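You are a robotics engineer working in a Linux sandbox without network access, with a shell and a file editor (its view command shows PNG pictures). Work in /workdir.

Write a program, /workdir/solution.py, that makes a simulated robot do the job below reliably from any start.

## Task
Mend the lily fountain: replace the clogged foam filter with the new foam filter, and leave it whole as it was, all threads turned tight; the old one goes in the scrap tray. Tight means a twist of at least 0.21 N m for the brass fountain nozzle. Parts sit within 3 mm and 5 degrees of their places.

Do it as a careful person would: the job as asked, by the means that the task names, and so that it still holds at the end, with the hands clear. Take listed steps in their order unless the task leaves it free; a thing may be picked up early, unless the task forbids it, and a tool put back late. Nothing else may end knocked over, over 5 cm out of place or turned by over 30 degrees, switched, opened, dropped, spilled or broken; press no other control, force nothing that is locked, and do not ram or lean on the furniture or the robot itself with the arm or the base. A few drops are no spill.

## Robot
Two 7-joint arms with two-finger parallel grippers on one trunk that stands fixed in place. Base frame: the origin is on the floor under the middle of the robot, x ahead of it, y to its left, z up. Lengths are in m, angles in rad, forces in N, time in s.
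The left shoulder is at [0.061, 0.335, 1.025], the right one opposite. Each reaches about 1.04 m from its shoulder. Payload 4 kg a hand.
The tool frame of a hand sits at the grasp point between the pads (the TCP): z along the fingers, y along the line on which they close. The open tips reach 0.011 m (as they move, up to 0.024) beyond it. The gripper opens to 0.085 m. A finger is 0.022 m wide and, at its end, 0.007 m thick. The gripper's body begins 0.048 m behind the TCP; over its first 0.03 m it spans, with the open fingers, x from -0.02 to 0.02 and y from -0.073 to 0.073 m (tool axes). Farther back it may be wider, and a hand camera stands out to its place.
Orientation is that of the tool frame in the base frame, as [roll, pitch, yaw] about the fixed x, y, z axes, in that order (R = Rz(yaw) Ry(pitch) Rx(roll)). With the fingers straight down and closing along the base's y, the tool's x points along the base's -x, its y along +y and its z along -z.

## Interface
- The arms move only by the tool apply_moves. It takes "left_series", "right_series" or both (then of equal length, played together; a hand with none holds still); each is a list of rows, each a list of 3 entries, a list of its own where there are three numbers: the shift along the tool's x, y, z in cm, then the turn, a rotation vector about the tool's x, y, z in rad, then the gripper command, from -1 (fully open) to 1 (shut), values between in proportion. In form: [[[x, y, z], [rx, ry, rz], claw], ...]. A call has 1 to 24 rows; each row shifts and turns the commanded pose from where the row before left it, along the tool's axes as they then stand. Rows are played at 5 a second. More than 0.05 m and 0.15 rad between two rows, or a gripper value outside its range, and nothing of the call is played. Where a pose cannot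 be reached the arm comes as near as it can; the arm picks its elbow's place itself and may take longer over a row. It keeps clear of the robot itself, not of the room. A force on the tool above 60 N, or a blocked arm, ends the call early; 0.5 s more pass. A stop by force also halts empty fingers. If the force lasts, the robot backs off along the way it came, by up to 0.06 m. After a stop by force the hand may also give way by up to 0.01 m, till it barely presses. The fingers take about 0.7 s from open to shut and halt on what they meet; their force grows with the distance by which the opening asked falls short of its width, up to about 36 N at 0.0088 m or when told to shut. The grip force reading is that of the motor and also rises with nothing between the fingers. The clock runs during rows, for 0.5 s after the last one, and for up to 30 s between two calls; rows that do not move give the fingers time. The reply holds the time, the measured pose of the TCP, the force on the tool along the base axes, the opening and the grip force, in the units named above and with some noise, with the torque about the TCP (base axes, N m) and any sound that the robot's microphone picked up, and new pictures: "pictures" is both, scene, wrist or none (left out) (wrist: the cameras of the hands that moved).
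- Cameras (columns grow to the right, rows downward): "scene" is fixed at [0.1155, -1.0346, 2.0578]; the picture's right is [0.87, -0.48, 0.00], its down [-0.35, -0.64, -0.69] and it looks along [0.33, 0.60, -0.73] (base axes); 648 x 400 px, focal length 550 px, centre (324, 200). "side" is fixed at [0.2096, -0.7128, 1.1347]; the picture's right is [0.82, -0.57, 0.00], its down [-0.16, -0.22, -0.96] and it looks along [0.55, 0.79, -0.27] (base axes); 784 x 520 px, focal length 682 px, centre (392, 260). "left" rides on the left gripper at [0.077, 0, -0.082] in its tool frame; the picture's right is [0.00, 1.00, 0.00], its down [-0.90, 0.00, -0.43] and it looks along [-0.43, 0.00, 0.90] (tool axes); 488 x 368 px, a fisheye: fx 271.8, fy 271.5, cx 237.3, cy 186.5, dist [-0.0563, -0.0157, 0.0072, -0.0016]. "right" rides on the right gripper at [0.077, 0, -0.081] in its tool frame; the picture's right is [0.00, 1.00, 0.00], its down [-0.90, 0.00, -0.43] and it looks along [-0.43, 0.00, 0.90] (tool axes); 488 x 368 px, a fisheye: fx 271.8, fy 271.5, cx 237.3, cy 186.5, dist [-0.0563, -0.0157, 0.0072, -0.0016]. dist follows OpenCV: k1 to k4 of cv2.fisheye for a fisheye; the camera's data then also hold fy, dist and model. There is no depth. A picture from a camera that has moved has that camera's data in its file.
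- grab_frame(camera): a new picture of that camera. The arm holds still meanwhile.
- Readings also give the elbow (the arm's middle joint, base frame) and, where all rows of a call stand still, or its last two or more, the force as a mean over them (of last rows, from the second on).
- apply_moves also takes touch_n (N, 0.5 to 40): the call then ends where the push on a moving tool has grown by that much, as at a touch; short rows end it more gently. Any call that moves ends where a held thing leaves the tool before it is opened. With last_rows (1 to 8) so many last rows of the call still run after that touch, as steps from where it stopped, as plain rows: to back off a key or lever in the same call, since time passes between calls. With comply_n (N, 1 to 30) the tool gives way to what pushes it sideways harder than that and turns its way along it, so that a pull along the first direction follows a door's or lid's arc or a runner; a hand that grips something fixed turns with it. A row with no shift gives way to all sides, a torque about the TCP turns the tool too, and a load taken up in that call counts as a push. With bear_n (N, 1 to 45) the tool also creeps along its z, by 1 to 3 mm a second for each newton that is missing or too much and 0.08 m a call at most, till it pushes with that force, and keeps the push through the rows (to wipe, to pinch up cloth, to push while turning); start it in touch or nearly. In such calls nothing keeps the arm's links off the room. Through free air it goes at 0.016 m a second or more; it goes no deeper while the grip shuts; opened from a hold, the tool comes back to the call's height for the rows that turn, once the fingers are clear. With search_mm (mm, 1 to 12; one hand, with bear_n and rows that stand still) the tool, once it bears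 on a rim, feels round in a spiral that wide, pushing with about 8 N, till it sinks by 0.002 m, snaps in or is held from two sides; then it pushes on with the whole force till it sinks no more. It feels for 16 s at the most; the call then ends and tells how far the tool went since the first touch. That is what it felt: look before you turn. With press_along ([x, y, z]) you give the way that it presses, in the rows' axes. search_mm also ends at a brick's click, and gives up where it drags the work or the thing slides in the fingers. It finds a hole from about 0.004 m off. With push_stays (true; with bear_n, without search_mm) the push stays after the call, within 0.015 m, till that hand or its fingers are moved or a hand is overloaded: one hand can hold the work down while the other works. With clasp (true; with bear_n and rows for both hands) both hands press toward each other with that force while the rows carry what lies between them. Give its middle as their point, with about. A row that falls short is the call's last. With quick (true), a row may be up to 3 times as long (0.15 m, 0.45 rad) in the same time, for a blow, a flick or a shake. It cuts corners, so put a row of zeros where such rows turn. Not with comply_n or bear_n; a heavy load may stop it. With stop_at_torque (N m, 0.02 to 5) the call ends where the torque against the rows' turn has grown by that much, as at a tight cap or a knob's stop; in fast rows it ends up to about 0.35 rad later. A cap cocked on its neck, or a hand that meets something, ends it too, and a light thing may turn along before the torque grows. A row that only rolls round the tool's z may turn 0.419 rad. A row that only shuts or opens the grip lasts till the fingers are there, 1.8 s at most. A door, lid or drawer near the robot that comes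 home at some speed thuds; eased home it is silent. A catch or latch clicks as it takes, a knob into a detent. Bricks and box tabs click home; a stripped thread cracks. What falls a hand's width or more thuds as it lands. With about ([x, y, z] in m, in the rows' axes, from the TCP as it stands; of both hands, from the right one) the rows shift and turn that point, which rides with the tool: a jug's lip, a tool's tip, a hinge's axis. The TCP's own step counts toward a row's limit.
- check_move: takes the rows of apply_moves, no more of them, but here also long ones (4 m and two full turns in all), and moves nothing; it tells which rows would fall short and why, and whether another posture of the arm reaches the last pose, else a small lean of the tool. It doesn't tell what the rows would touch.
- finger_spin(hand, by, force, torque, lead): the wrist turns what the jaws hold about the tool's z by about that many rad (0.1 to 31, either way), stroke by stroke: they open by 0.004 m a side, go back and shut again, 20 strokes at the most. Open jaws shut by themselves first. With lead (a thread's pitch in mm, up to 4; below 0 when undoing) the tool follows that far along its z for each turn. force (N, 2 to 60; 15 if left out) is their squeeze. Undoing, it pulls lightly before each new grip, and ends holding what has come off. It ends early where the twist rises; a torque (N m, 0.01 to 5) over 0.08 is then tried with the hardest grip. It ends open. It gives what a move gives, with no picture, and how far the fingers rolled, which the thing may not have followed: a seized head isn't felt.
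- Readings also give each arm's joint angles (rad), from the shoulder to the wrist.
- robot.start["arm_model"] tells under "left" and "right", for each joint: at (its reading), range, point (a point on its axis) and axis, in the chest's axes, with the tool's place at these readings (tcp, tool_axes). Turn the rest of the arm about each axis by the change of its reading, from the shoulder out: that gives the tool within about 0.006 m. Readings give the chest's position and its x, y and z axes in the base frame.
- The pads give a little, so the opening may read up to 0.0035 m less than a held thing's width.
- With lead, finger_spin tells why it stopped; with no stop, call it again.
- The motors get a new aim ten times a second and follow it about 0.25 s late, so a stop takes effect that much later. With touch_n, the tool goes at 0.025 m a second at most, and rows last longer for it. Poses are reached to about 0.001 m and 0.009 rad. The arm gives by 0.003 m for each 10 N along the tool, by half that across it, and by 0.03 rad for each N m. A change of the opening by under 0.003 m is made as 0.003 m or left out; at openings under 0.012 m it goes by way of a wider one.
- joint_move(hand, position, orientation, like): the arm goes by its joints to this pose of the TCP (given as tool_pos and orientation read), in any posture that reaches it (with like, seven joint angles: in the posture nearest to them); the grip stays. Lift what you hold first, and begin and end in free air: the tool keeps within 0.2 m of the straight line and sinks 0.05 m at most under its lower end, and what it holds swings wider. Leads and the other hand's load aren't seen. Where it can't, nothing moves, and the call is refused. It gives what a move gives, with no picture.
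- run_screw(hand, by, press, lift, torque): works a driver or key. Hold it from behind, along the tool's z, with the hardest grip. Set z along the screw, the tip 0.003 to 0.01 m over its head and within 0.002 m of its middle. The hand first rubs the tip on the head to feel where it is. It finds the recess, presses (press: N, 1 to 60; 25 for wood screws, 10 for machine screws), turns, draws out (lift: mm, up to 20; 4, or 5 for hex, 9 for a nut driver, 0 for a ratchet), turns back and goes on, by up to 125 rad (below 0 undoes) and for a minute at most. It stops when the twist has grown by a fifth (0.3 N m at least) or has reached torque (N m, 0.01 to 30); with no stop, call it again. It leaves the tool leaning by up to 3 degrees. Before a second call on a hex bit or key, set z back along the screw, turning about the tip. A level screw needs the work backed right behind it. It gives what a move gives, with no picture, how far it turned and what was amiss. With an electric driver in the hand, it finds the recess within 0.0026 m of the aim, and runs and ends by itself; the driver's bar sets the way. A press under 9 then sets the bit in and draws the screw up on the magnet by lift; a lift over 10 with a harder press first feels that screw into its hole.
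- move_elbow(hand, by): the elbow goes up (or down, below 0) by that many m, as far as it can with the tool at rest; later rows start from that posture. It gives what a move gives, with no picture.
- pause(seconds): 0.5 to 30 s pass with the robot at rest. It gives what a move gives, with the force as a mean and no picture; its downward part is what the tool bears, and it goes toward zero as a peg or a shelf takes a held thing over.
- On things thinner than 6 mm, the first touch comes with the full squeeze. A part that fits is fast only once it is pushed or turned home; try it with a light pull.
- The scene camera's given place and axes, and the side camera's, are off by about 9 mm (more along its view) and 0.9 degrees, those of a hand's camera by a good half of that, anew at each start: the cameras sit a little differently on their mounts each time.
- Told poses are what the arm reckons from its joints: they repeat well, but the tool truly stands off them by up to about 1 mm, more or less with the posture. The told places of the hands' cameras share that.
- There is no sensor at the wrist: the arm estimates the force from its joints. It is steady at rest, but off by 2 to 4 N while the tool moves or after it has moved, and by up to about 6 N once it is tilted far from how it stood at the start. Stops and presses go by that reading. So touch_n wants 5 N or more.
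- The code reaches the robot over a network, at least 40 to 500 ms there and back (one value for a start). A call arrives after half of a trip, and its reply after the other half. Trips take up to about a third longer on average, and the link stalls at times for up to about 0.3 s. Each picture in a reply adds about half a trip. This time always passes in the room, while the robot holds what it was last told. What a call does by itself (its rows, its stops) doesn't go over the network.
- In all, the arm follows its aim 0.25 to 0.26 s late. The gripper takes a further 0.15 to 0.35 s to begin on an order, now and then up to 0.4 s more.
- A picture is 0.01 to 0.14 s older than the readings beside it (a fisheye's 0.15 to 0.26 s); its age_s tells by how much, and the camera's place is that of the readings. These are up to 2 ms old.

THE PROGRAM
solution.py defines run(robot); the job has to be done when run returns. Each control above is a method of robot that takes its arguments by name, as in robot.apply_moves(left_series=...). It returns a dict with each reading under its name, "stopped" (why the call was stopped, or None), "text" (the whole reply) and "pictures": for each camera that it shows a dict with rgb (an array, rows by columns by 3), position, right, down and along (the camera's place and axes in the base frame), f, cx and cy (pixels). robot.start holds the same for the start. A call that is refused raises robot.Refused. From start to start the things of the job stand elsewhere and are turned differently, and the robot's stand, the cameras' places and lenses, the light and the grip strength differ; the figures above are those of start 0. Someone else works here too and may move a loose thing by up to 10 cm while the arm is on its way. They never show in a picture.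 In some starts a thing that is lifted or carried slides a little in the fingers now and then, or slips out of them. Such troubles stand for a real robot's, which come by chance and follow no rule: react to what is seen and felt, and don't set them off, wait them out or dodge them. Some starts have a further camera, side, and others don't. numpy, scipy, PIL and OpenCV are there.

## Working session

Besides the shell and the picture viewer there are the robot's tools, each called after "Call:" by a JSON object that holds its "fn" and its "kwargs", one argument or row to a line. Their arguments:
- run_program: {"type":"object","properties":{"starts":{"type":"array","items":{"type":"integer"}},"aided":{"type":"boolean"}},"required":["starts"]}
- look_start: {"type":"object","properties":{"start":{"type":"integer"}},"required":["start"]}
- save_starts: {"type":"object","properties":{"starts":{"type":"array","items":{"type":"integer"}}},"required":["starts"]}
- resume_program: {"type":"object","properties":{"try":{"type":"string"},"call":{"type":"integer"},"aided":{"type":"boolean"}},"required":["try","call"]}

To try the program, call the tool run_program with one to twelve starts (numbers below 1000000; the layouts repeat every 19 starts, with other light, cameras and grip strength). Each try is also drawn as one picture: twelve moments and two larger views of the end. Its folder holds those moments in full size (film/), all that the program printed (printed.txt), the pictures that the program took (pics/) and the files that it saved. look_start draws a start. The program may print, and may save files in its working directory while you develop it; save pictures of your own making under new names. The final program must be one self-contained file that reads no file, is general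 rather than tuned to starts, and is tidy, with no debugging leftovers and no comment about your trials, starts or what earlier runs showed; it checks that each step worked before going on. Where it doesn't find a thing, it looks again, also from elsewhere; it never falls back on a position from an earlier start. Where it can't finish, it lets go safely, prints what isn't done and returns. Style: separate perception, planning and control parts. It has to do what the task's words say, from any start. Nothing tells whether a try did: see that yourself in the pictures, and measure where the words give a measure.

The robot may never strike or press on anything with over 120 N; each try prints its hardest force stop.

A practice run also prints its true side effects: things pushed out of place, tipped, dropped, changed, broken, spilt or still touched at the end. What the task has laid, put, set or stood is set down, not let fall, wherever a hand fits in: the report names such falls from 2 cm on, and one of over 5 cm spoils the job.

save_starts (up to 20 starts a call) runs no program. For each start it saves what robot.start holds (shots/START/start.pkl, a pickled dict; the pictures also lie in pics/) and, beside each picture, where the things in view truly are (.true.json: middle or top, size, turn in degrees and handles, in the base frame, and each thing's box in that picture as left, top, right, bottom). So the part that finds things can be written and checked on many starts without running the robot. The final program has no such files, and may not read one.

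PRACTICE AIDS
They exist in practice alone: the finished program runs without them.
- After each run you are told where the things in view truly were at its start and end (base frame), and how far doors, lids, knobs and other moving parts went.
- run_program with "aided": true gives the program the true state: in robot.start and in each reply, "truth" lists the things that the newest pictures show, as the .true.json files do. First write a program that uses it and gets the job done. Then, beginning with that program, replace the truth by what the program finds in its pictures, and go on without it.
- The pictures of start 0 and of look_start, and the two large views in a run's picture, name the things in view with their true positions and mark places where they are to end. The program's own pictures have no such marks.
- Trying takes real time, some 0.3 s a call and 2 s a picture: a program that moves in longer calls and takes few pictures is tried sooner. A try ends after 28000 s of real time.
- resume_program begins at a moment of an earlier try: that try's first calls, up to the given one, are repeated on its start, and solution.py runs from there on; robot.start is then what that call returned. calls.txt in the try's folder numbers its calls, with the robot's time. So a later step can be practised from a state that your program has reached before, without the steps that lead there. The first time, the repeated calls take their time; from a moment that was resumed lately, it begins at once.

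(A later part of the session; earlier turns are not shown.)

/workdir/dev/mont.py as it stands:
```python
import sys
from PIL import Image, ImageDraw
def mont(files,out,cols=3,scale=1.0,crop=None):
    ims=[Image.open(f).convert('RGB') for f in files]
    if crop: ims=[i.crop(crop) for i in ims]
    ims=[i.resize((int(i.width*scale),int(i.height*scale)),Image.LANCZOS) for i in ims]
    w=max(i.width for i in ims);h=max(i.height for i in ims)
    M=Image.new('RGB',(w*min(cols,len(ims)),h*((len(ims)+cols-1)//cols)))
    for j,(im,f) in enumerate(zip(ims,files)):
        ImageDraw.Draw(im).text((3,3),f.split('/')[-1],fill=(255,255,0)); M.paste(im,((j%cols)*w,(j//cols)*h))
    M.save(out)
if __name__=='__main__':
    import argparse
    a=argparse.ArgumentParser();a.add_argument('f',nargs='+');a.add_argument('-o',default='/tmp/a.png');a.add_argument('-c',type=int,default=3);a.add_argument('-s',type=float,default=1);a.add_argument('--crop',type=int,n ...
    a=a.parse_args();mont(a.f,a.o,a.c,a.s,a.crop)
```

```bash
cd /workdir; cut -c1-200 runs/008_start1/printed.txt | sed -n 38,330p | grep -v settle | cut -c1-170
```

```text
   T brass fountain nozzle [0.634, 0.161, 0.934] 32.0 1 in tool [-0.  0.  8.]
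74 go l [0.5479 0.1872 0.942 ] err [-0.6  0.5  0.2] 0.1 F [-0.4, 0.2, -0.4] w 0.0275 35.9 q [ 0.9  0.9  1.3  1.5 -0.8  1.4 -1.6] 
77 roll 3.62 miss -0.01 [0.5476 0.1882 0.9414] F [-0.1, 0.3, -1.2] T [-0.12, -0.11, 0.11] q7 0.609  []
79 go l [0.52  0.281 0.942] err [-0.2 -0.3  0.4] 0.4 F [-1.0, -1.0, -1.8] w 0.0275 36.4 q [-0.6  1.1 -1.6  1.6  1.   1.6  1.5] 
81 go l [0.52   0.281  0.7765] err [-0.8 -0.5 -0.5] 0.2 F [-0.1, 1.9, 0.2] w 0.0275 35.8 q [-0.6  1.3 -1.4  1.8  1.3  1.4  1.3] 
   T brass fountain nozzle [0.519, 0.28, 0.769] 136.0 0 in tool [ 0. -0.  7.]
83 set l [0.52   0.281  0.7565] err [-0.2  0.4  8.2] 0.1 F [-0.8, 0.6, 1.6] w 0.0275 36.6 q [-0.6  1.3 -1.4  1.8  1.3  1.3  1.3] stopped in row 6 (left hand): the force o
84 grip 0.05 w 0.0499 f 0.1 F [-0.5, 0.8, 1.4] T [-0.15, -0.19, 0.21] 
   T brass fountain nozzle [0.519, 0.281, 0.757] 136.0 0 in tool [1. 0. 8.]
85 go l [0.52   0.281  0.8247] err [-0.9 -0.3  0.8] 0.1 F [0.5, 0.6, 1.1] w 0.0499 0.1 q [-0.6  1.2 -1.5  1.7  1.2  1.4  1.4] 
   T brass fountain nozzle [0.519, 0.281, 0.757] 136.0 0 in tool [-0.  0. 68.]
86 grip 0.05 w 0.0499 f 0.1 F [0.5, 0.4, 1.2] T [-0.06, -0.18, -0.07] 
88 go l [0.52  0.281 0.955] err [ 0.  -0.2  0.1] 0.1 F [-1.7, 0.9, -0.9] w 0.0499 0.1 q [-0.6  1.  -1.6  1.6  1.   1.6  1.5] 
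90 go l [0.6291 0.1602 0.955 ] err [-0.7 -0.3 -0.6] 0.5 F [-2.1, 0.0, 2.7] w 0.0499 0.1 q [-0.3  1.  -1.4  1.8  1.8  1.4  1.3] 
91 go l [0.6291 0.1602 0.959 ] err [-0.1  0.5 -0.3] 0.4 F [-2.0, -0.4, 1.0] w 0.0499 0.1 q [-0.3  0.9 -1.4  1.8  1.8  1.4  1.3] 
92 go l [0.6291 0.1602 0.899 ] err [ 0.1 -0.3 -0.9] 0.3 F [-0.6, 0.1, 2.7] w 0.0499 0.1 q [-0.2  1.  -1.3  1.9  1.9  1.3  1.2] 
   T small lily dish [0.634, 0.161, 0.879] -126.0 0 in tool [ 9.  0. 17.]
94 grip 0.015 w 0.0275 f 36.0 F [-0.5, 0.4, 4.7] T [0.13, 0.17, -0.15] 
   T small lily dish [0.634, 0.161, 0.879] -126.0 0 in tool [11. -0. 18.]
96 lift l [0.6291 0.1602 0.962 ] err [ 0.1  0.5 -0.4] 0.4 F [0.4, 1.4, 0.9] w 0.0275 35.8 q [-0.3  0.9 -1.4  1.8  1.7  1.4  1.4] 
   T small lily dish [0.633, 0.161, 0.941] -126.0 0 in tool [11. -0. 18.]
98 go l [0.718 0.458 0.962] err [-1.1  1.1 -1.2] 0.2 F [-1.0, -0.2, 2.3] w 0.0275 36.1 q [-0.7  1.  -1.3  1.6  1.8  1.3  1.5] 
100 go l [0.718 0.458 0.792] err [-1.   0.7 -1.5] 0.1 F [-1.5, -1.0, 0.7] w 0.0275 36.0 q [-0.6  1.3 -1.1  1.7  2.1  1.2  1.2] 
   T small lily dish [0.721, 0.461, 0.77] -98.0 0 in tool [11. -1. 18.]
102 set l [0.718 0.458 0.772] err [-1.  -0.2  8.5] 0.2 F [-1.2, -0.2, 2.6] w 0.0275 36.1 q [-0.6  1.3 -1.1  1.7  2.1  1.2  1.2] stopped in row 5 (left hand): the force on
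103 grip 0.05 w 0.0504 f 0.1 F [-1.3, -1.0, 1.0] T [0.45, -0.05, -0.07] 
   T small lily dish [0.72, 0.461, 0.76] -99.0 0 in tool [11. -0. 18.]
104 go l [0.718  0.458  0.8405] err [-1.8  0.2  0.5] 0.2 F [0.0, 0.6, 0.2] w 0.0504 0.1 q [-0.6  1.2 -1.2  1.7  2.   1.2  1.3] 
   T small lily dish [0.72, 0.461, 0.76] -99.0 0 in tool [52. -0. 63.]
105 grip 0.05 w 0.0504 f 0.1 F [-0.5, 0.3, 0.7] T [0.03, 0.01, -0.12] 
106 go l [0.718 0.458 0.955] err [-1.6  0.5 -0.6] 0.3 F [-0.9, 1.4, 0.8] w 0.0504 0.1 q [-0.7  1.  -1.3  1.6  1.8  1.3  1.5] 
109 go l [0.6291 0.1602 0.955 ] err [ 0.6  1.5 -0.2] 0.3 F [-0.7, 1.7, 1.9] w 0.0504 0.0 q [-0.3  0.9 -1.4  1.9  1.8  1.4  1.3] 
111 go l [0.6291 0.1602 0.918 ] err [ 0.1  0.1 -0.6] 0.4 F [0.4, -0.2, 3.4] w 0.0504 0.0 q [-0.2  1.  -1.3  1.9  1.8  1.3  1.2] 
113 go l [0.6291 0.1602 0.858 ] err [-0.4 -0.6  0.1] 0.3 F [0.3, 0.0, 1.4] w 0.0504 0.1 q [-0.2  1.1 -1.2  1.9  2.   1.3  1.1] 
   T large lily dish [0.634, 0.161, 0.836] -126.0 0 in tool [11.  1. 20.]
114 grip 0.015 w 0.0275 f 35.6 F [0.1, 0.3, 1.8] T [0.07, 0.07, -0.1] 
   T large lily dish [0.634, 0.161, 0.836] -126.0 0 in tool [11.  0. 20.]
116 lift l [0.6291 0.1602 0.966 ] err [0.3 0.8 0.4] 0.4 F [0.3, 1.3, 1.3] w 0.0275 36.0 q [-0.3  0.9 -1.4  1.8  1.7  1.4  1.4] 
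   T large lily dish [0.634, 0.161, 0.945] -126.0 0 in tool [11. -1. 19.]
118 go l [0.5499 0.4181 0.966 ] err [-1.2 -0.2  0.3] 0.3 F [-0.3, -1.1, -0.8] w 0.0275 36.0 q [-0.8  0.8 -1.5  2.1  1.7  1.4  1.1] 
121 go l [0.5499 0.4181 0.796 ] err [-0.7 -0.3  0.2] 0.3 F [-0.2, 0.5, 1.5] w 0.0275 35.8 q [-0.6  1.2 -1.1  2.3  2.1  1.5  0.8] 
   T large lily dish [0.553, 0.421, 0.775] -99.0 0 in tool [11.  0. 19.]
123 set l [0.5499 0.4181 0.776 ] err [-0.8 -0.1  8. ] 0.2 F [-0.6, 1.0, 4.3] w 0.0275 36.2 q [-0.6  1.2 -1.1  2.3  2.2  1.5  0.7] stopped in row 6 (left hand): the force 
124 grip 0.05 w 0.0495 f 0.0 F [-0.2, 1.4, 3.7] T [-0.13, 0.27, -0.23] 
   T large lily dish [0.553, 0.421, 0.762] -99.0 0 in tool [11.  0. 19.]
126 go l [0.5499 0.4181 0.844 ] err [-1.2 -0.8 -0.7] 0.2 F [-0.7, 1.5, 1.6] w 0.0495 0.0 q [-0.7  1.1 -1.2  2.2  2.   1.4  0.8] 
   T large lily dish [0.553, 0.421, 0.762] -99.0 0 in tool [51.  1. 63.]
128 grip 0.054 w 0.0537 f 0.0 F [-0.7, 1.5, 1.7] T [-0.06, 0.15, -0.45] 
129 go l [0.5499 0.4181 0.955 ] err [-1.3 -0.8 -0.1] 0.3 F [-0.9, 1.4, 0.1] w 0.0537 0.0 q [-0.8  0.8 -1.4  2.1  1.7  1.4  1.1] 
130 go l [0.6281 0.1601 0.955 ] err [-0.5 -0.8 -1.1] 0.4 F [-0.6, 0.4, 2.0] w 0.0537 0.0 q [-0.2  0.9 -1.4  1.8  1.8  1.3  1.3] 
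133 go l [0.6281 0.1601 0.878 ] err [-0.4 -0.3  0.2] 0.4 F [-0.6, 1.0, 1.5] w 0.0537 0.1 q [-0.2  1.1 -1.2  1.9  1.9  1.3  1.2] 
134 go l [0.6281 0.1601 0.818 ] err [ 0.  -0.3 -0.5] 0.3 F [0.0, -0.6, 3.0] w 0.0537 0.0 q [-0.2  1.2 -1.2  2.   2.1  1.3  1.1] 
   T pump cover [0.634, 0.161, 0.785] -126.0 0 in tool [18.  0. 28.]
136 grip 0.02 w 0.0317 f 36.0 F [0.0, -0.6, 3.3] T [0.25, 0.23, 0.13] 
   T pump cover [0.634, 0.161, 0.785] -126.0 0 in tool [18.  0. 28.]
138 lift l [0.6281 0.1601 0.984 ] err [0.  0.1 0.2] 0.3 F [-1.1, 0.5, -0.9] w 0.0317 35.6 q [-0.3  0.9 -1.4  1.8  1.7  1.3  1.4] 
   T pump cover [0.634, 0.161, 0.951] -126.0 0 in tool [18. -0. 28.]
142 go l [0.6267 0.5268 0.984 ] err [-1.6  0.3 -0.8] 0.2 F [-1.9, -1.4, -1.2] w 0.0317 35.8 q [-0.9  0.9 -1.4  1.8  1.7  1.3  1.4] 
143 go l [0.6267 0.5268 0.814 ] err [-1.6 -0.9 -1.5] 0.2 F [-1.5, 0.9, 0.8] w 0.0317 35.6 q [-0.8  1.2 -1.1  1.9  2.1  1.3  1. ] 
   T pump cover [0.629, 0.53, 0.78] -90.0 0 in tool [18.  0. 28.]
145 set l [0.6267 0.5268 0.794 ] err [-1.   0.2  7.8] 0.2 F [-0.7, -0.3, 2.6] w 0.0317 35.8 q [-0.8  1.2 -1.1  1.9  2.1  1.3  1. ] stopped in row 6 (left hand): the force
146 grip 0.054 w 0.0543 f 0.1 F [-0.8, -0.7, 1.7] T [0.17, 0.0, -0.04] 
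   T pump cover [0.629, 0.53, 0.769] -90.0 0 in tool [19. -0. 28.]
148 go l [0.6267 0.5268 0.8618] err [-1.5 -0.4 -1.1] 0.2 F [-2.2, -0.5, 2.6] w 0.0543 0.1 q [-0.8  1.1 -1.2  1.9  2.   1.3  1.1] 
   T pump cover [0.629, 0.53, 0.769] -90.0 0 in tool [59.  0. 71.]
150 grip 0.07 w 0.0704 f 0.1 F [-2.2, -0.4, 2.6] T [0.06, -0.14, -0.21] 
151 go l [0.6267 0.5268 0.955 ] err [-1.7 -0.2 -1.3] 0.3 F [-1.3, -0.3, 1.6] w 0.0704 0.0 q [-0.9  0.9 -1.3  1.8  1.7  1.3  1.3] 
154 go l [0.63   0.1604 0.955 ] err [0.1 0.4 0.7] 0.4 F [-0.9, 0.7, 1.4] w 0.0704 0.0 q [-0.3  0.9 -1.4  1.8  1.8  1.3  1.3] 
157 go l [0.63   0.1604 0.841 ] err [ 0.4 -0.7  1.4] 0.3 F [-1.0, -1.3, 1.6] w 0.0704 0.1 q [-0.2  1.1 -1.2  1.9  2.   1.3  1.1] 
158 go l [0.63   0.1604 0.781 ] err [ 0.1 -0.9  1.3] 0.3 F [0.8, 0.9, 3.8] w 0.0704 0.1 q [-0.1  1.2 -1.1  1.9  2.1  1.3  1. ] 
   T clogged foam filter [0.634, 0.161, 0.768] -126.0 0 in tool [ 7.  1. 13.]
161 grip 0.048 w 0.0539 f 21.1 F [0.5, 1.3, 6.2] T [-0.04, 0.51, 0.01] 
   T clogged foam filter [0.634, 0.16, 0.768] -126.0 0 in tool [ 7. -0. 13.]
164 lift l [0.63   0.1604 0.947 ] err [ 0.1  0.  -0.3] 0.3 F [-0.8, 0.7, 0.4] w 0.0539 20.8 q [-0.2  0.9 -1.3  1.9  1.8  1.3  1.3] 
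   T clogged foam filter [0.634, 0.161, 0.932] -126.0 0 in tool [ 7. -0. 13.]
167 go l [ 0.6072 -0.0816  0.947 ] err [0.3 0.5 1.4] 0.3 F [-0.3, 1.6, 1.0] w 0.0539 21.0 q [ 0.1  1.1 -1.3  1.6  1.8  1.2  1.7] 
170 go l [ 0.6072 -0.0816  0.781 ] err [ 0.8 -0.6  2. ] 0.3 F [-0.2, 1.1, 0.8] w 0.0539 20.5 q [ 0.2  1.3 -1.2  1.7  2.2  1.1  1.4] 
   T clogged foam filter [0.611, -0.084, 0.769] -155.0 0 in tool [ 7. -1. 13.]
172 set l [ 0.6072 -0.0816  0.761 ] err [ 0.8 -0.6  9.2] 0.3 F [0.2, -0.5, 3.8] w 0.0539 20.8 q [ 0.2  1.3 -1.1  1.7  2.2  1.1  1.4] stopped in row 6 (left hand): the for
174 grip 0.07 w 0.0704 f 0.1 F [0.6, -0.4, 4.1] T [0.34, 0.46, -0.02] 
   T clogged foam filter [0.612, -0.084, 0.756] -155.0 0 in tool [ 6.  0. 13.]
175 go l [ 0.6072 -0.0816  0.8302] err [-0.   0.3 -0.4] 0.3 F [-0.5, 0.8, 1.0] w 0.0704 0.1 q [ 0.1  1.2 -1.2  1.7  2.1  1.1  1.4] 
   T clogged foam filter [0.612, -0.084, 0.756] -155.0 0 in tool [46. -1. 58.]
176 grip 0.07 w 0.0704 f 0.1 F [-0.7, 0.9, 0.6] T [0.05, -0.14, -0.15] 
177 go l [ 0.6072 -0.0816  0.955 ] err [-0.2  0.2  0. ] 0.3 F [0.8, 1.3, 1.3] w 0.0704 0.1 q [ 0.1  1.  -1.3  1.6  1.8  1.2  1.7] 
180 go l [0.6725 0.3691 0.955 ] err [-0.4 -0.4 -1.3] 0.3 F [-0.9, 0.8, 0.4] w 0.0704 0.0 q [-0.6  0.9 -1.3  1.8  1.7  1.3  1.4] 
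183 go l [0.6725 0.3691 0.825 ] err [-0.7 -0.3 -1.9] 0.2 F [-1.3, -0.2, 1.8] w 0.0704 0.2 q [-0.5  1.1 -1.1  1.9  2.   1.3  1.1] 
184 go l [0.6725 0.3691 0.765 ] err [-0.8 -0.3 -1.9] 0.2 F [-2.3, -0.4, 2.9] w 0.0704 0.1 q [-0.5  1.3 -1.   1.9  2.2  1.3  1. ] 
   T new foam filter [0.676, 0.371, 0.752] 122.0 0 in tool [ 4. -0. 11.]
186 grip 0.048 w 0.0493 f 2.7 F [-2.5, -0.2, 3.8] T [0.06, -0.12, -0.12] 
   T new foam filter [0.676, 0.371, 0.752] 122.0 0 in tool [ 4. -0. 12.]
189 lift l [0.6725 0.3691 0.947 ] err [-0.9  0.4 -1.6] 0.3 F [-0.2, -0.2, 1.0] w 0.0493 2.6 q [-0.6  0.9 -1.3  1.8  1.8  1.3  1.3] 
191 go l [0.63   0.1604 0.942 ] err [-0.6 -0.9 -1.6] 0.4 F [-1.3, 3.5, 1.8] w 0.0493 2.0 q [-0.2  0.9 -1.3  1.9  1.8  1.3  1.3] 
   T new foam filter [0.635, 0.16, 0.928] 102.0 0 in tool [ 4. -0. 13.]
192 go l [0.629  0.1614 0.942 ] err [-0.3 -0.5 -1.7] 0.3 F [-1.2, 3.5, 2.4] w 0.0493 2.7 q [-0.2  0.9 -1.3  1.9  1.8  1.3  1.3] 
199 insert l [0.629  0.1614 0.777 ] err [ 1.1 -0.6 26.6] 0.2 F [-2.3, 0.4, 1.2] w 0.0552 23.2 q [-0.1  1.2 -1.1  2.   2.1  1.3  1. ] stopped in row 6 (left hand): the for
   T new foam filter [0.635, 0.162, 0.794] 103.0 9 in tool [ 3.  0. 10.]
SEARCH 0.022599999999999953
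['time_s: 212.2', 'left_tool_pos: [0.6275, 0.1594, 0.7796]', 'left_orientation: [-3.14, 0.812, -2.962]', 'left_contact_force: [-0.1, 0.3, 3.1]', 'left_mean force: [-2.09,
   T new foam filter [0.633, 0.16, 0.77] 104.0 4 in tool [ 3. -0. 11.]
213 insert l [0.6275 0.1594 0.777 ] err [-0.1 -0.1  2.4] 0.3 F [-2.2, 0.7, 7.6] w 0.0557 24.6 q [-0.1  1.2 -1.   2.   2.2  1.4  0.9] 
215 grip 0.07 w 0.0708 f 0.1 F [-0.4, 0.1, 2.4] T [0.01, 0.19, -0.09] 
   T new foam filter [0.633, 0.16, 0.768] 105.0 0 in tool [ 4. -0. 12.]
217 go l [0.6275 0.1594 0.955 ] err [-1.   0.3  0.1] 0.2 F [-0.9, 0.6, 2.2] w 0.0708 0.1 q [-0.2  0.9 -1.3  1.9  1.8  1.3  1.2] 
218 grip 0.054 w 0.0537 f 0.0 F [-1.3, 0.9, 2.1] T [0.02, 0.01, -0.25] 
219 go l [0.6275 0.1594 0.955 ] err [-0.7  0.5 -0.5] 0.2 F [-1.4, 0.8, 2.1] w 0.0537 0.1 q [-0.2  0.9 -1.3  1.9  1.8  1.3  1.2] 
221 go l [0.6247 0.5258 0.955 ] err [-0.5  1.1 -0.4] 0.2 F [-1.8, -0.9, 1.1] w 0.0537 0.1 q [-0.8  0.8 -1.2  1.8  1.7  1.2  1.3] 
223 go l [0.6247 0.5258 0.862 ] err [-0.2  0.  -0.6] 0.2 F [-3.5, 0.5, 2.7] w 0.0537 0.1 q [-0.8  1.  -1.1  1.9  1.9  1.2  1.1] 
225 go l [0.6247 0.5258 0.802 ] err [-0.1  0.6 -0.6] 0.2 F [-0.7, -0.1, 2.3] w 0.0537 0.2 q [-0.7  1.1 -1.   1.9  2.1  1.2  1. ] 
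   T pump cover [0.629, 0.53, 0.769] -90.0 0 in tool [18. -1. 28.]
227 grip 0.02 w 0.0317 f 35.6 F [-0.7, -0.8, 2.4] T [0.09, 0.01, 0.06] 
   T pump cover [0.628, 0.531, 0.769] -90.0 0 in tool [18. -0. 28.]
230 lift l [0.6247 0.5258 0.984 ] err [-0.4  1.  -0.6] 0.2 F [0.2, -0.2, -1.2] w 0.0317 36.1 q [-0.9  0.8 -1.3  1.8  1.6  1.2  1.4] 
233 go l [0.6281 0.1601 0.979 ] err [-0.1  0.1 -1.2] 0.3 F [-0.5, 0.0, 0.9] w 0.0317 36.0 q [-0.3  0.8 -1.3  1.8  1.7  1.3  1.4] 
   T pump cover [0.634, 0.161, 0.945] -126.0 0 in tool [18.  0. 28.]
234 go l [0.6281 0.1601 0.979 ] err [-0.2  0.5 -1.2] 0.2 F [-0.4, 0.1, 0.8] w 0.0317 35.8 q [-0.3  0.8 -1.3  1.8  1.7  1.3  1.4] 
242 insert l [0.6281 0.1601 0.814 ] err [ 0.5  0.1 21.4] 0.2 F [-1.0, 0.3, 2.2] w 0.0317 36.3 q [-0.2  1.1 -1.1  2.   2.   1.2  1.1] stopped in row 7 (left hand): the for
   T pump cover [0.634, 0.161, 0.803] -126.0 0 in tool [18.  0. 27.]
SEARCH 0.01739999999999997
['time_s: 261.4', 'left_tool_pos: [0.6278, 0.159, 0.8173]', 'left_orientation: [3.135, 0.752, -2.967]', 'left_contact_force: [-1.8, 0.2, 6.4]', 'left_mean force: [-1.22, 
   T pump cover [0.633, 0.16, 0.785] -125.0 0 in tool [18. -0. 27.]
262 insert l [0.6278 0.159  0.814 ] err [-0.1  0.   3.3] 0.1 F [-1.7, 1.1, 11.3] w 0.0312 35.7 q [-0.1  1.1 -1.   1.9  2.   1.2  1. ] 
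264 grip 0.054 w 0.0539 f 0.1 F [-1.3, -0.6, 2.3] T [0.17, 0.11, 0.01] 
   T pump cover [0.633, 0.16, 0.785] -125.0 0 in tool [18. -0. 27.]
266 go l [0.6278 0.159  0.955 ] err [-0.2  0.2 -2.1] 0.5 F [-0.1, 1.4, 1.5] w 0.0539 0.0 q [-0.2  0.8 -1.2  1.8  1.7  1.2  1.3] 
267 grip 0.05 w 0.0499 f 0.1 F [-0.1, 1.4, 2.7] T [-0.07, 0.2, -0.14] 
268 go l [0.6278 0.159  0.955 ] err [-0.3 -0.3 -3. ] 0.4 F [-0.1, 1.5, 2.7] w 0.0499 0.0 q [-0.2  0.8 -1.2  1.8  1.7  1.2  1.3] 
270 go l [0.5489 0.4181 0.955 ] err [-0.2  0.2 -1.6] 0.3 F [0.0, 0.6, 2.1] w 0.0499 0.0 q [-0.8  0.6 -1.2  2.1  1.6  1.1  1.1] 
272 go l [0.5489 0.4181 0.844 ] err [-0.4  0.1 -1.6] 0.5 F [-0.9, 0.7, 2.6] w 0.0499 0.0 q [-0.6  0.9 -1.   2.2  2.   1.2  0.8] 
274 go l [0.5489 0.4181 0.784 ] err [-0.6  0.9 -1.6] 0.5 F [1.5, 1.1, 3.1] w 0.0499 0.0 q [-0.5  1.1 -0.9  2.3  2.1  1.3  0.6] 
   T large lily dish [0.553, 0.421, 0.762] -99.0 0 in tool [10. -1. 18.]
275 grip 0.015 w 0.0275 f 35.6 F [2.1, 0.1, 2.5] T [-0.14, 0.33, 0.0] 
   T large lily dish [0.552, 0.422, 0.763] -99.0 0 in tool [10.  1. 18.]
279 lift l [0.5489 0.4181 0.966 ] err [ 0.2  0.2 -1.4] 0.5 F [-2.6, -0.3, -1.4] w 0.0275 35.7 q [-0.8  0.6 -1.2  2.1  1.6  1.1  1.1] 
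282 go l [0.6291 0.1602 0.961 ] err [-0.1  1.3 -2.3] 0.5 F [-1.2, 1.4, 0.3] w 0.0275 36.3 q [-0.2  0.8 -1.2  1.8  1.7  1.2  1.3] 
   T large lily dish [0.634, 0.162, 0.938] -126.0 0 in tool [10. -0. 19.]
283 go l [0.6291 0.1592 0.961 ] err [ 0.   0.1 -2.9] 0.5 F [-0.5, 0.9, -0.3] w 0.0275 36.2 q [-0.2  0.8 -1.2  1.8  1.7  1.2  1.3] 
285 insert l [0.6291 0.1592 0.854 ] err [ 0.5  0.6 85.9] 0.4 F [0.7, 0.2, 0.4] w 0.0275 35.7 q [-0.2  0.8 -1.2  1.9  1.7  1.2  1.3] stopped in row 6 (left hand): the forc
   T large lily dish [0.634, 0.16, 0.919] -126.0 0 in tool [11. -1. 18.]
SEARCH 0.08189999999999997
['time_s: 298.0', 'left_tool_pos: [0.6294, 0.16, 0.8601]', 'left_orientation: [3.138, 0.743, -2.987]', 'left_contact_force: [-0.7, 1.8, 0.5]', 'left_mean force: [-0.66, 1
   T large lily dish [0.634, 0.161, 0.839] -126.0 0 in tool [11.  0. 19.]
299 insert l [0.6294 0.16   0.854 ] err [-0.6 -0.7  2.9] 0.4 F [-1.5, 1.7, 4.1] w 0.0275 36.0 q [-0.1  1.  -1.   1.9  1.9  1.2  1.1] 
301 grip 0.05 w 0.0495 f 0.0 F [-1.0, 1.0, 0.0] T [0.06, -0.23, -0.08] 
   T large lily dish [0.634, 0.16, 0.836] -126.0 0 in tool [10. -0. 19.]
302 go l [0.6294 0.16   0.955 ] err [-0.5  0.   0.4] 0.3 F [-1.1, 1.2, 1.2] w 0.0495 0.1 q [-0.2  0.8 -1.2  1.8  1.7  1.1  1.3] 
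303 grip 0.05 w 0.0495 f 0.0 F [-1.1, 1.4, 1.2] T [-0.03, -0.25, -0.19] 
304 go l [0.6294 0.16   0.955 ] err [-0.6 -0.2 -0.2] 0.2 F [-1.0, 1.5, 1.2] w 0.0495 0.1 q [-0.2  0.8 -1.2  1.8  1.7  1.1  1.3] 
306 go l [0.716 0.458 0.955] err [-0.8  0.7 -0.4] 0.2 F [-1.4, 0.6, 0.9] w 0.0495 0.1 q [-0.6  0.9 -1.   1.6  1.6  1.1  1.5] 
308 go l [0.716 0.458 0.84 ] err [-0.2 -1.  -0. ] 0.3 F [-1.1, 0.0, 1.6] w 0.0495 0.1 q [-0.5  1.  -0.9  1.7  1.9  1.   1.2] 
309 go l [0.716 0.458 0.78 ] err [-0.5 -0.4  0.4] 0.3 F [-0.6, 1.5, 1.8] w 0.0495 0.0 q [-0.5  1.1 -0.9  1.7  2.   1.   1.1] 
   T small lily dish [0.72, 0.461, 0.76] -99.0 0 in tool [10.  0. 19.]
311 grip 0.015 w 0.0275 f 36.2 F [-0.8, 1.9, 1.2] T [-0.01, -0.05, -0.23] 
   T small lily dish [0.72, 0.461, 0.76] -99.0 0 in tool [10. -0. 19.]
314 lift l [0.716 0.458 0.962] err [-0.7 -0.2  0.4] 0.2 F [-0.8, 0.2, -1.1] w 0.0275 35.7 q [-0.6  0.8 -1.   1.6  1.6  1.1  1.5] 
316 go l [0.6291 0.1602 0.957 ] err [-0.5  0.1 -0.6] 0.2 F [1.4, 1.0, 2.1] w 0.0275 36.0 q [-0.2  0.8 -1.2  1.9  1.7  1.1  1.3] 
   T small lily dish [0.633, 0.16, 0.936] -126.0 0 in tool [11. -1. 18.]
317 go l [0.6301 0.1612 0.957 ] err [-0.6  0.3 -0.7] 0.2 F [0.2, 0.6, 0.7] w 0.0275 35.4 q [-0.2  0.8 -1.2  1.9  1.7  1.1  1.3] 
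320 insert l [0.6301 0.1612 0.895 ] err [ 0.  -0.2 53.5] 0.1 F [-2.7, 2.7, 0.8] w 0.0275 36.0 q [-0.2  0.8 -1.1  1.9  1.7  1.1  1.3] stopped in row 4 (left hand): the for
   T small lily dish [0.635, 0.162, 0.928] -126.0 0 in tool [10.  0. 18.]
SEARCH 0.04949999999999999
['time_s: 326.5', 'left_tool_pos: [0.6287, 0.1604, 0.8994]', 'left_orientation: [3.14, 0.754, -2.99]', 'left_contact_force: [-0.1, -0.6, 3.7]', 'left_mean force: [-0.85, 
   T small lily dish [0.634, 0.161, 0.879] -126.0 0 in tool [10. -0. 19.]
328 insert l [0.6287 0.1604 0.895 ] err [ 0.1 -0.1  4.4] 0.1 F [-1.1, 0.3, 9.9] w 0.0275 35.8 q [-0.1  0.9 -1.   1.9  1.8  1.1  1.1] 
329 grip 0.05 w 0.0504 f 0.0 F [0.6, -0.5, 3.8] T [0.21, 0.38, 0.07] 
   T small lily dish [0.634, 0.161, 0.879] -126.0 0 in tool [10. -0. 19.]
330 go l [0.6287 0.1604 0.955 ] err [-0.2 -0.4  0.3] 0.0 F [-0.1, 0.3, -1.0] w 0.0504 0.0 q [-0.2  0.8 -1.1  1.9  1.7  1.1  1.3] 
332 go l [0.5479 0.1872 0.96  ] err [ 0.3 -0.3  0. ] 0.1 F [-0.3, -0.2, 2.0] w 0.0504 0.0 q [-0.3  0.6 -1.2  2.1  1.6  1.1  1.1] 
332 grip 0.05 w 0.0504 f 0.0 F [-0.4, -0.3, 2.0] T [0.15, 0.1, 0.02] 
333 go l [0.5479 0.1872 0.96  ] err [ 0.3 -0.3  0. ] 0.0 F [-0.4, -0.3, 2.0] w 0.0504 0.0 q [-0.3  0.6 -1.2  2.1  1.6  1.1  1.1] 
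336 go l [0.519 0.281 0.93 ] err [ 0.3 -1.   0.4] 0.4 F [-0.2, -0.3, 1.0] w 0.0504 0.0 q [-0.6  0.9 -1.3  1.6  0.8  1.3  1.6] 
337 go l [0.519  0.281  0.8245] err [-0.2 -0.6 -0.5] 0.3 F [-0.3, 0.4, -0.5] w 0.0504 0.0 q [-0.5  1.  -1.2  1.7  1.   1.2  1.5] 
338 go l [0.519  0.281  0.7645] err [ 0.3 -0.6 -0.4] 0.2 F [-0.8, 0.1, 2.0] w 0.0504 0.1 q [-0.5  1.1 -1.1  1.8  1.1  1.   1.4] 
   T brass fountain nozzle [0.519, 0.281, 0.757] 136.0 0 in tool [-0.  1.  7.]
340 grip 0.015 w 0.0275 f 35.4 F [-0.6, 0.0, 2.0] T [-0.09, -0.22, 0.14] 
   T brass fountain nozzle [0.52, 0.28, 0.757] 136.0 0 in tool [-0. -1.  7.]
343 lift l [0.519 0.281 0.93 ] err [ 0.  -1.1  0.1] 0.1 F [-1.7, 0.1, -1.2] w 0.0275 35.8 q [-0.6  0.9 -1.3  1.6  0.8  1.3  1.6] 
347 roll -4.22 miss -0.0 [0.5187 0.2806 0.9305] F [-1.8, 0.8, -1.8] T [-0.14, -0.35, 0.08] q7 -1.093  []
348 go l [0.5479 0.1872 0.942 ] err [ 0.  -0.7  0.5] 0.2 F [-1.6, 2.5, -0.8] w 0.0275 35.9 q [ 1.   0.9  1.4  1.5 -0.9  1.5 -1.3] 
349 go l [0.634  0.161  0.9415] err [ 0.6  0.2 -0.7] 0.2 F [-1.8, 0.6, -0.8] w 0.0275 36.2 q [ 0.8  1.   1.3  1.1 -1.   1.6 -1.5] 
   T brass fountain nozzle [0.635, 0.159, 0.934] 18.0 0 in tool [-2. -0.  7.]
350 go l [0.633  0.163  0.9415] err [ 0.3 -0.3 -0.2] 0.1 F [-0.5, -0.3, -1.3] w 0.0275 35.4 q [ 0.8  1.   1.3  1.1 -1.   1.6 -1.5] 
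352 insert l [0.633  0.163  0.9195] err [ 0.1 -0.7  7.2] 0.1 F [-2.4, 0.6, -0.3] w 0.0275 35.9 q [ 0.8  1.   1.3  1.1 -1.   1.6 -1.5] stopped in row 5 (left hand): the fo
   T brass fountain nozzle [0.634, 0.161, 0.92] 18.0 0 in tool [-1.  1.  7.]
357 roll 5.3 miss 0.01 [0.633  0.1618 0.9254] F [0.2, -3.0, -0.8] T [-0.08, 0.03, 0.08] q7 2.69  []
359 grip 0.036 w 0.0367 f 0.0 F [0.5, 1.1, -1.9] T [-0.12, -0.2, -0.01] 
364 roll -5.3 miss -0.0 [0.6331 0.1629 0.9262] F [-1.5, -1.6, 0.7] T [0.22, -0.3, 0.01] q7 -1.555  []
365 grip 0.0 w 0.0275 f 35.7 F [-1.2, -1.8, 0.8] T [0.23, -0.23, 0.07] 
370 roll 5.3 miss 0.0 [0.6328 0.1619 0.9247] F [-3.0, -3.5, -1.2] T [0.07, -0.1, -0.02] q7 2.667  []
373 grip 0.036 w 0.0367 f 0.0 F [-1.4, 2.0, 1.3] T [-0.18, -0.39, -0.01] 
378 roll -5.3 miss -0.0 [0.6333 0.1627 0.9242] F [-2.6, 0.3, 0.8] T [-0.09, -0.47, 0.02] q7 -1.56  []
379 grip 0.0 w 0.0275 f 35.9 F [-3.2, -0.5, 0.6] T [-0.04, -0.29, 0.03] 
384 roll 5.3 miss 0.0 [0.6324 0.1621 0.9233] F [-2.2, -3.4, -0.3] T [-0.06, -0.16, 0.17] q7 2.665  []
386 grip 0.036 w 0.0363 f 0.3 F [1.0, -0.1, -0.1] T [-0.03, -0.04, 0.07] 
391 roll -5.3 miss -0.0 [0.6333 0.1627 0.9226] F [-2.2, -0.9, -0.5] T [0.09, -0.51, 0.01] q7 -1.552  []
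393 grip 0.0 w 0.0275 f 35.7 F [-3.1, -1.3, 0.0] T [0.2, -0.38, 0.06] 
396 roll 5.3 miss -2.22 [0.6337 0.1614 0.9218] F [-0.3, 0.7, -1.2] T [0.0, -0.13, -0.24] q7 0.805 stopped in row 8 (left hand): the torque grew by the amount asked; the c
   T small lily dish [0.634, 0.16, 0.879] -126.0 0 in tool [ 1.  0. 43.]
   T brass fountain nozzle [0.634, 0.161, 0.916] 13.0 0 in tool [ 0. -0.  6.]
398 grip 0.036 w 0.0361 f 0.1 F [0.0, 0.6, -1.5] T [-0.09, -0.23, 0.04] 
399 roll -0.6 miss -0.02 [0.6332 0.161  0.9214] F [0.4, 0.8, 0.4] T [-0.09, 0.01, -0.02] q7 0.41  []
400 grip 0.0 w 0.0279 f 36.0 F [-0.5, 1.3, 1.7] T [-0.03, -0.26, -0.13] 
402 roll 0.3 miss -0.02 [0.6337 0.1615 0.9222] F [-1.2, 1.4, -0.2] T [-0.09, -0.47, 0.22] q7 0.677  []
   T small lily dish [0.634, 0.16, 0.879] -126.0 0 in tool [ 1.  1. 43.]
   T brass fountain nozzle [0.634, 0.161, 0.916] 13.0 0 in tool [1. 0. 6.]
404 grip 0.036 w 0.0363 f 0.1 F [-1.1, 1.5, -0.2] T [-0.17, -0.35, 0.14] 
405 roll -0.6 miss -0.02 [0.6336 0.1605 0.9223] F [-0.5, 1.2, 1.0] T [-0.19, -0.2, 0.03] q7 0.307  []
406 grip 0.0 w 0.0275 f 36.0 F [0.1, 2.4, 1.0] T [-0.19, -0.18, -0.06] 
408 roll 0.3 miss -0.03 [0.6339 0.1609 0.922 ] F [-0.7, 0.5, -0.4] T [0.08, -0.26, 0.37] q7 0.56  []
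   T small lily dish [0.634, 0.16, 0.879] -126.0 0 in tool [ 0.  1. 43.]
   T brass fountain nozzle [0.634, 0.161, 0.916] 8.0 0 in tool [-0. -0.  6.]
410 grip 0.06 w 0.0601 f 0.1 F [-0.6, 0.7, -0.1] T [-0.12, -0.16, 0.02] 
410 go l [0.633  0.163  0.9347] err [ 0.7 -1.9 -0.5] 1.2 F [-1.0, 0.2, 0.2] w 0.0601 0.1 q [ 0.4  0.8  0.3  1.1 -0.2  1.3  0.6] 
412 go l [0.5479 0.1872 0.94  ] err [ 0.1 -3.9 -1.2] 1.3 F [-2.2, 1.3, -0.2] w 0.0601 0.2 q [ 0.5  0.6  0.3  1.5 -0.2  1.1  0.6] 
413 go l [0.5479 0.1872 1.    ] err [-0.6 -3.6 -1.2] 1.3 F [-0.7, 0.6, -0.2] w 0.0601 0.1 q [ 0.5  0.5  0.4  1.4 -0.2  1.3  0.6] 
   T fountain basin [0.634, 0.161, 0.826] -126.0 0 in tool [ 80. -37. 174.]
   T new foam filter [0.633, 0.16, 0.768] 105.0 0 in tool [ 79. -36. 232.]
   T pump cover [0.633, 0.16, 0.785] -125.0 0 in tool [ 79. -36. 215.]
   T large lily dish [0.633, 0.161, 0.836] -126.0 0 in tool [ 79. -37. 164.]
   T small lily dish [0.634, 0.16, 0.879] -126.0 0 in tool [ 81. -37. 121.]
   T brass fountain nozzle [0.634, 0.161, 0.916] 8.0 0 in tool [ 80. -38.  84.]
   T scrap tray [0.611, -0.083, 0.751] -106.0 0 in tool [217. 165. 249.]
   T lily fountain leaflet [0.968, 0.168, 0.873] -84.0 0 in tool [ 332. -257.  130.]
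   T clogged foam filter [0.612, -0.084, 0.756] -155.0 0 in tool [219. 165. 244.]
real 776.1765840053558
```

```bash
cd /workdir; ls runs/008_start0 runs/008_start0/film runs/008_start0/pics; tail -8 runs/008_start0/calls.txt | cut -c1-250; python3 dev/mont.py $(ls runs/008_start0/pics/*.png | tail -4) $(ls runs/008_start2/pics/*.png | tail -4) -c 4 -s 0.62
```

```text
runs/008_start0:
calls.txt
film
film.png
pics
printed.txt
snap_001_cal_left.pkl
snap_002_cal_left.pkl
snap_003_cal_left.pkl
snap_004_cal_left.pkl
snap_005_nozzle_on_left.pkl
snap_006_nozzle_ref_left.pkl
snap_007_nozzle_held_left.pkl
snap_008_lost_left.pkl
snap_009_lost_scene.pkl
snap_010_lost_side.pkl
solution.py

runs/008_start0/film:
00_0s.png
01_6s.png
02_19s.png
03_28s.png
04_35s.png
05_43s.png
06_58s.png
07_67s.png
08_75s.png
09_83s.png
10_88s.png
11_89s.png

runs/008_start0/pics:
000_left.json
000_left.png
000_right.json
000_right.png
000_scene.json
000_scene.png
000_side.json
000_side.png
004_left.json
004_left.png
006_left.json
006_left.png
009_left.json
009_left.png
011_left.json
011_left.png
018_left.json
018_left.png
020_left.json
020_left.png
048_left.json
048_left.png
056_left.json
056_left.png
057_scene.json
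057_scene.png
058_side.json
058_side.png
39 79.0 s apply_moves
40 83.1 s apply_moves
41 85.3 s apply_moves
42 86.5 s apply_moves
43 88.1 s pause
44 88.3 s grab_frame
45 88.5 s grab_frame
46 88.7 s grab_frame
```

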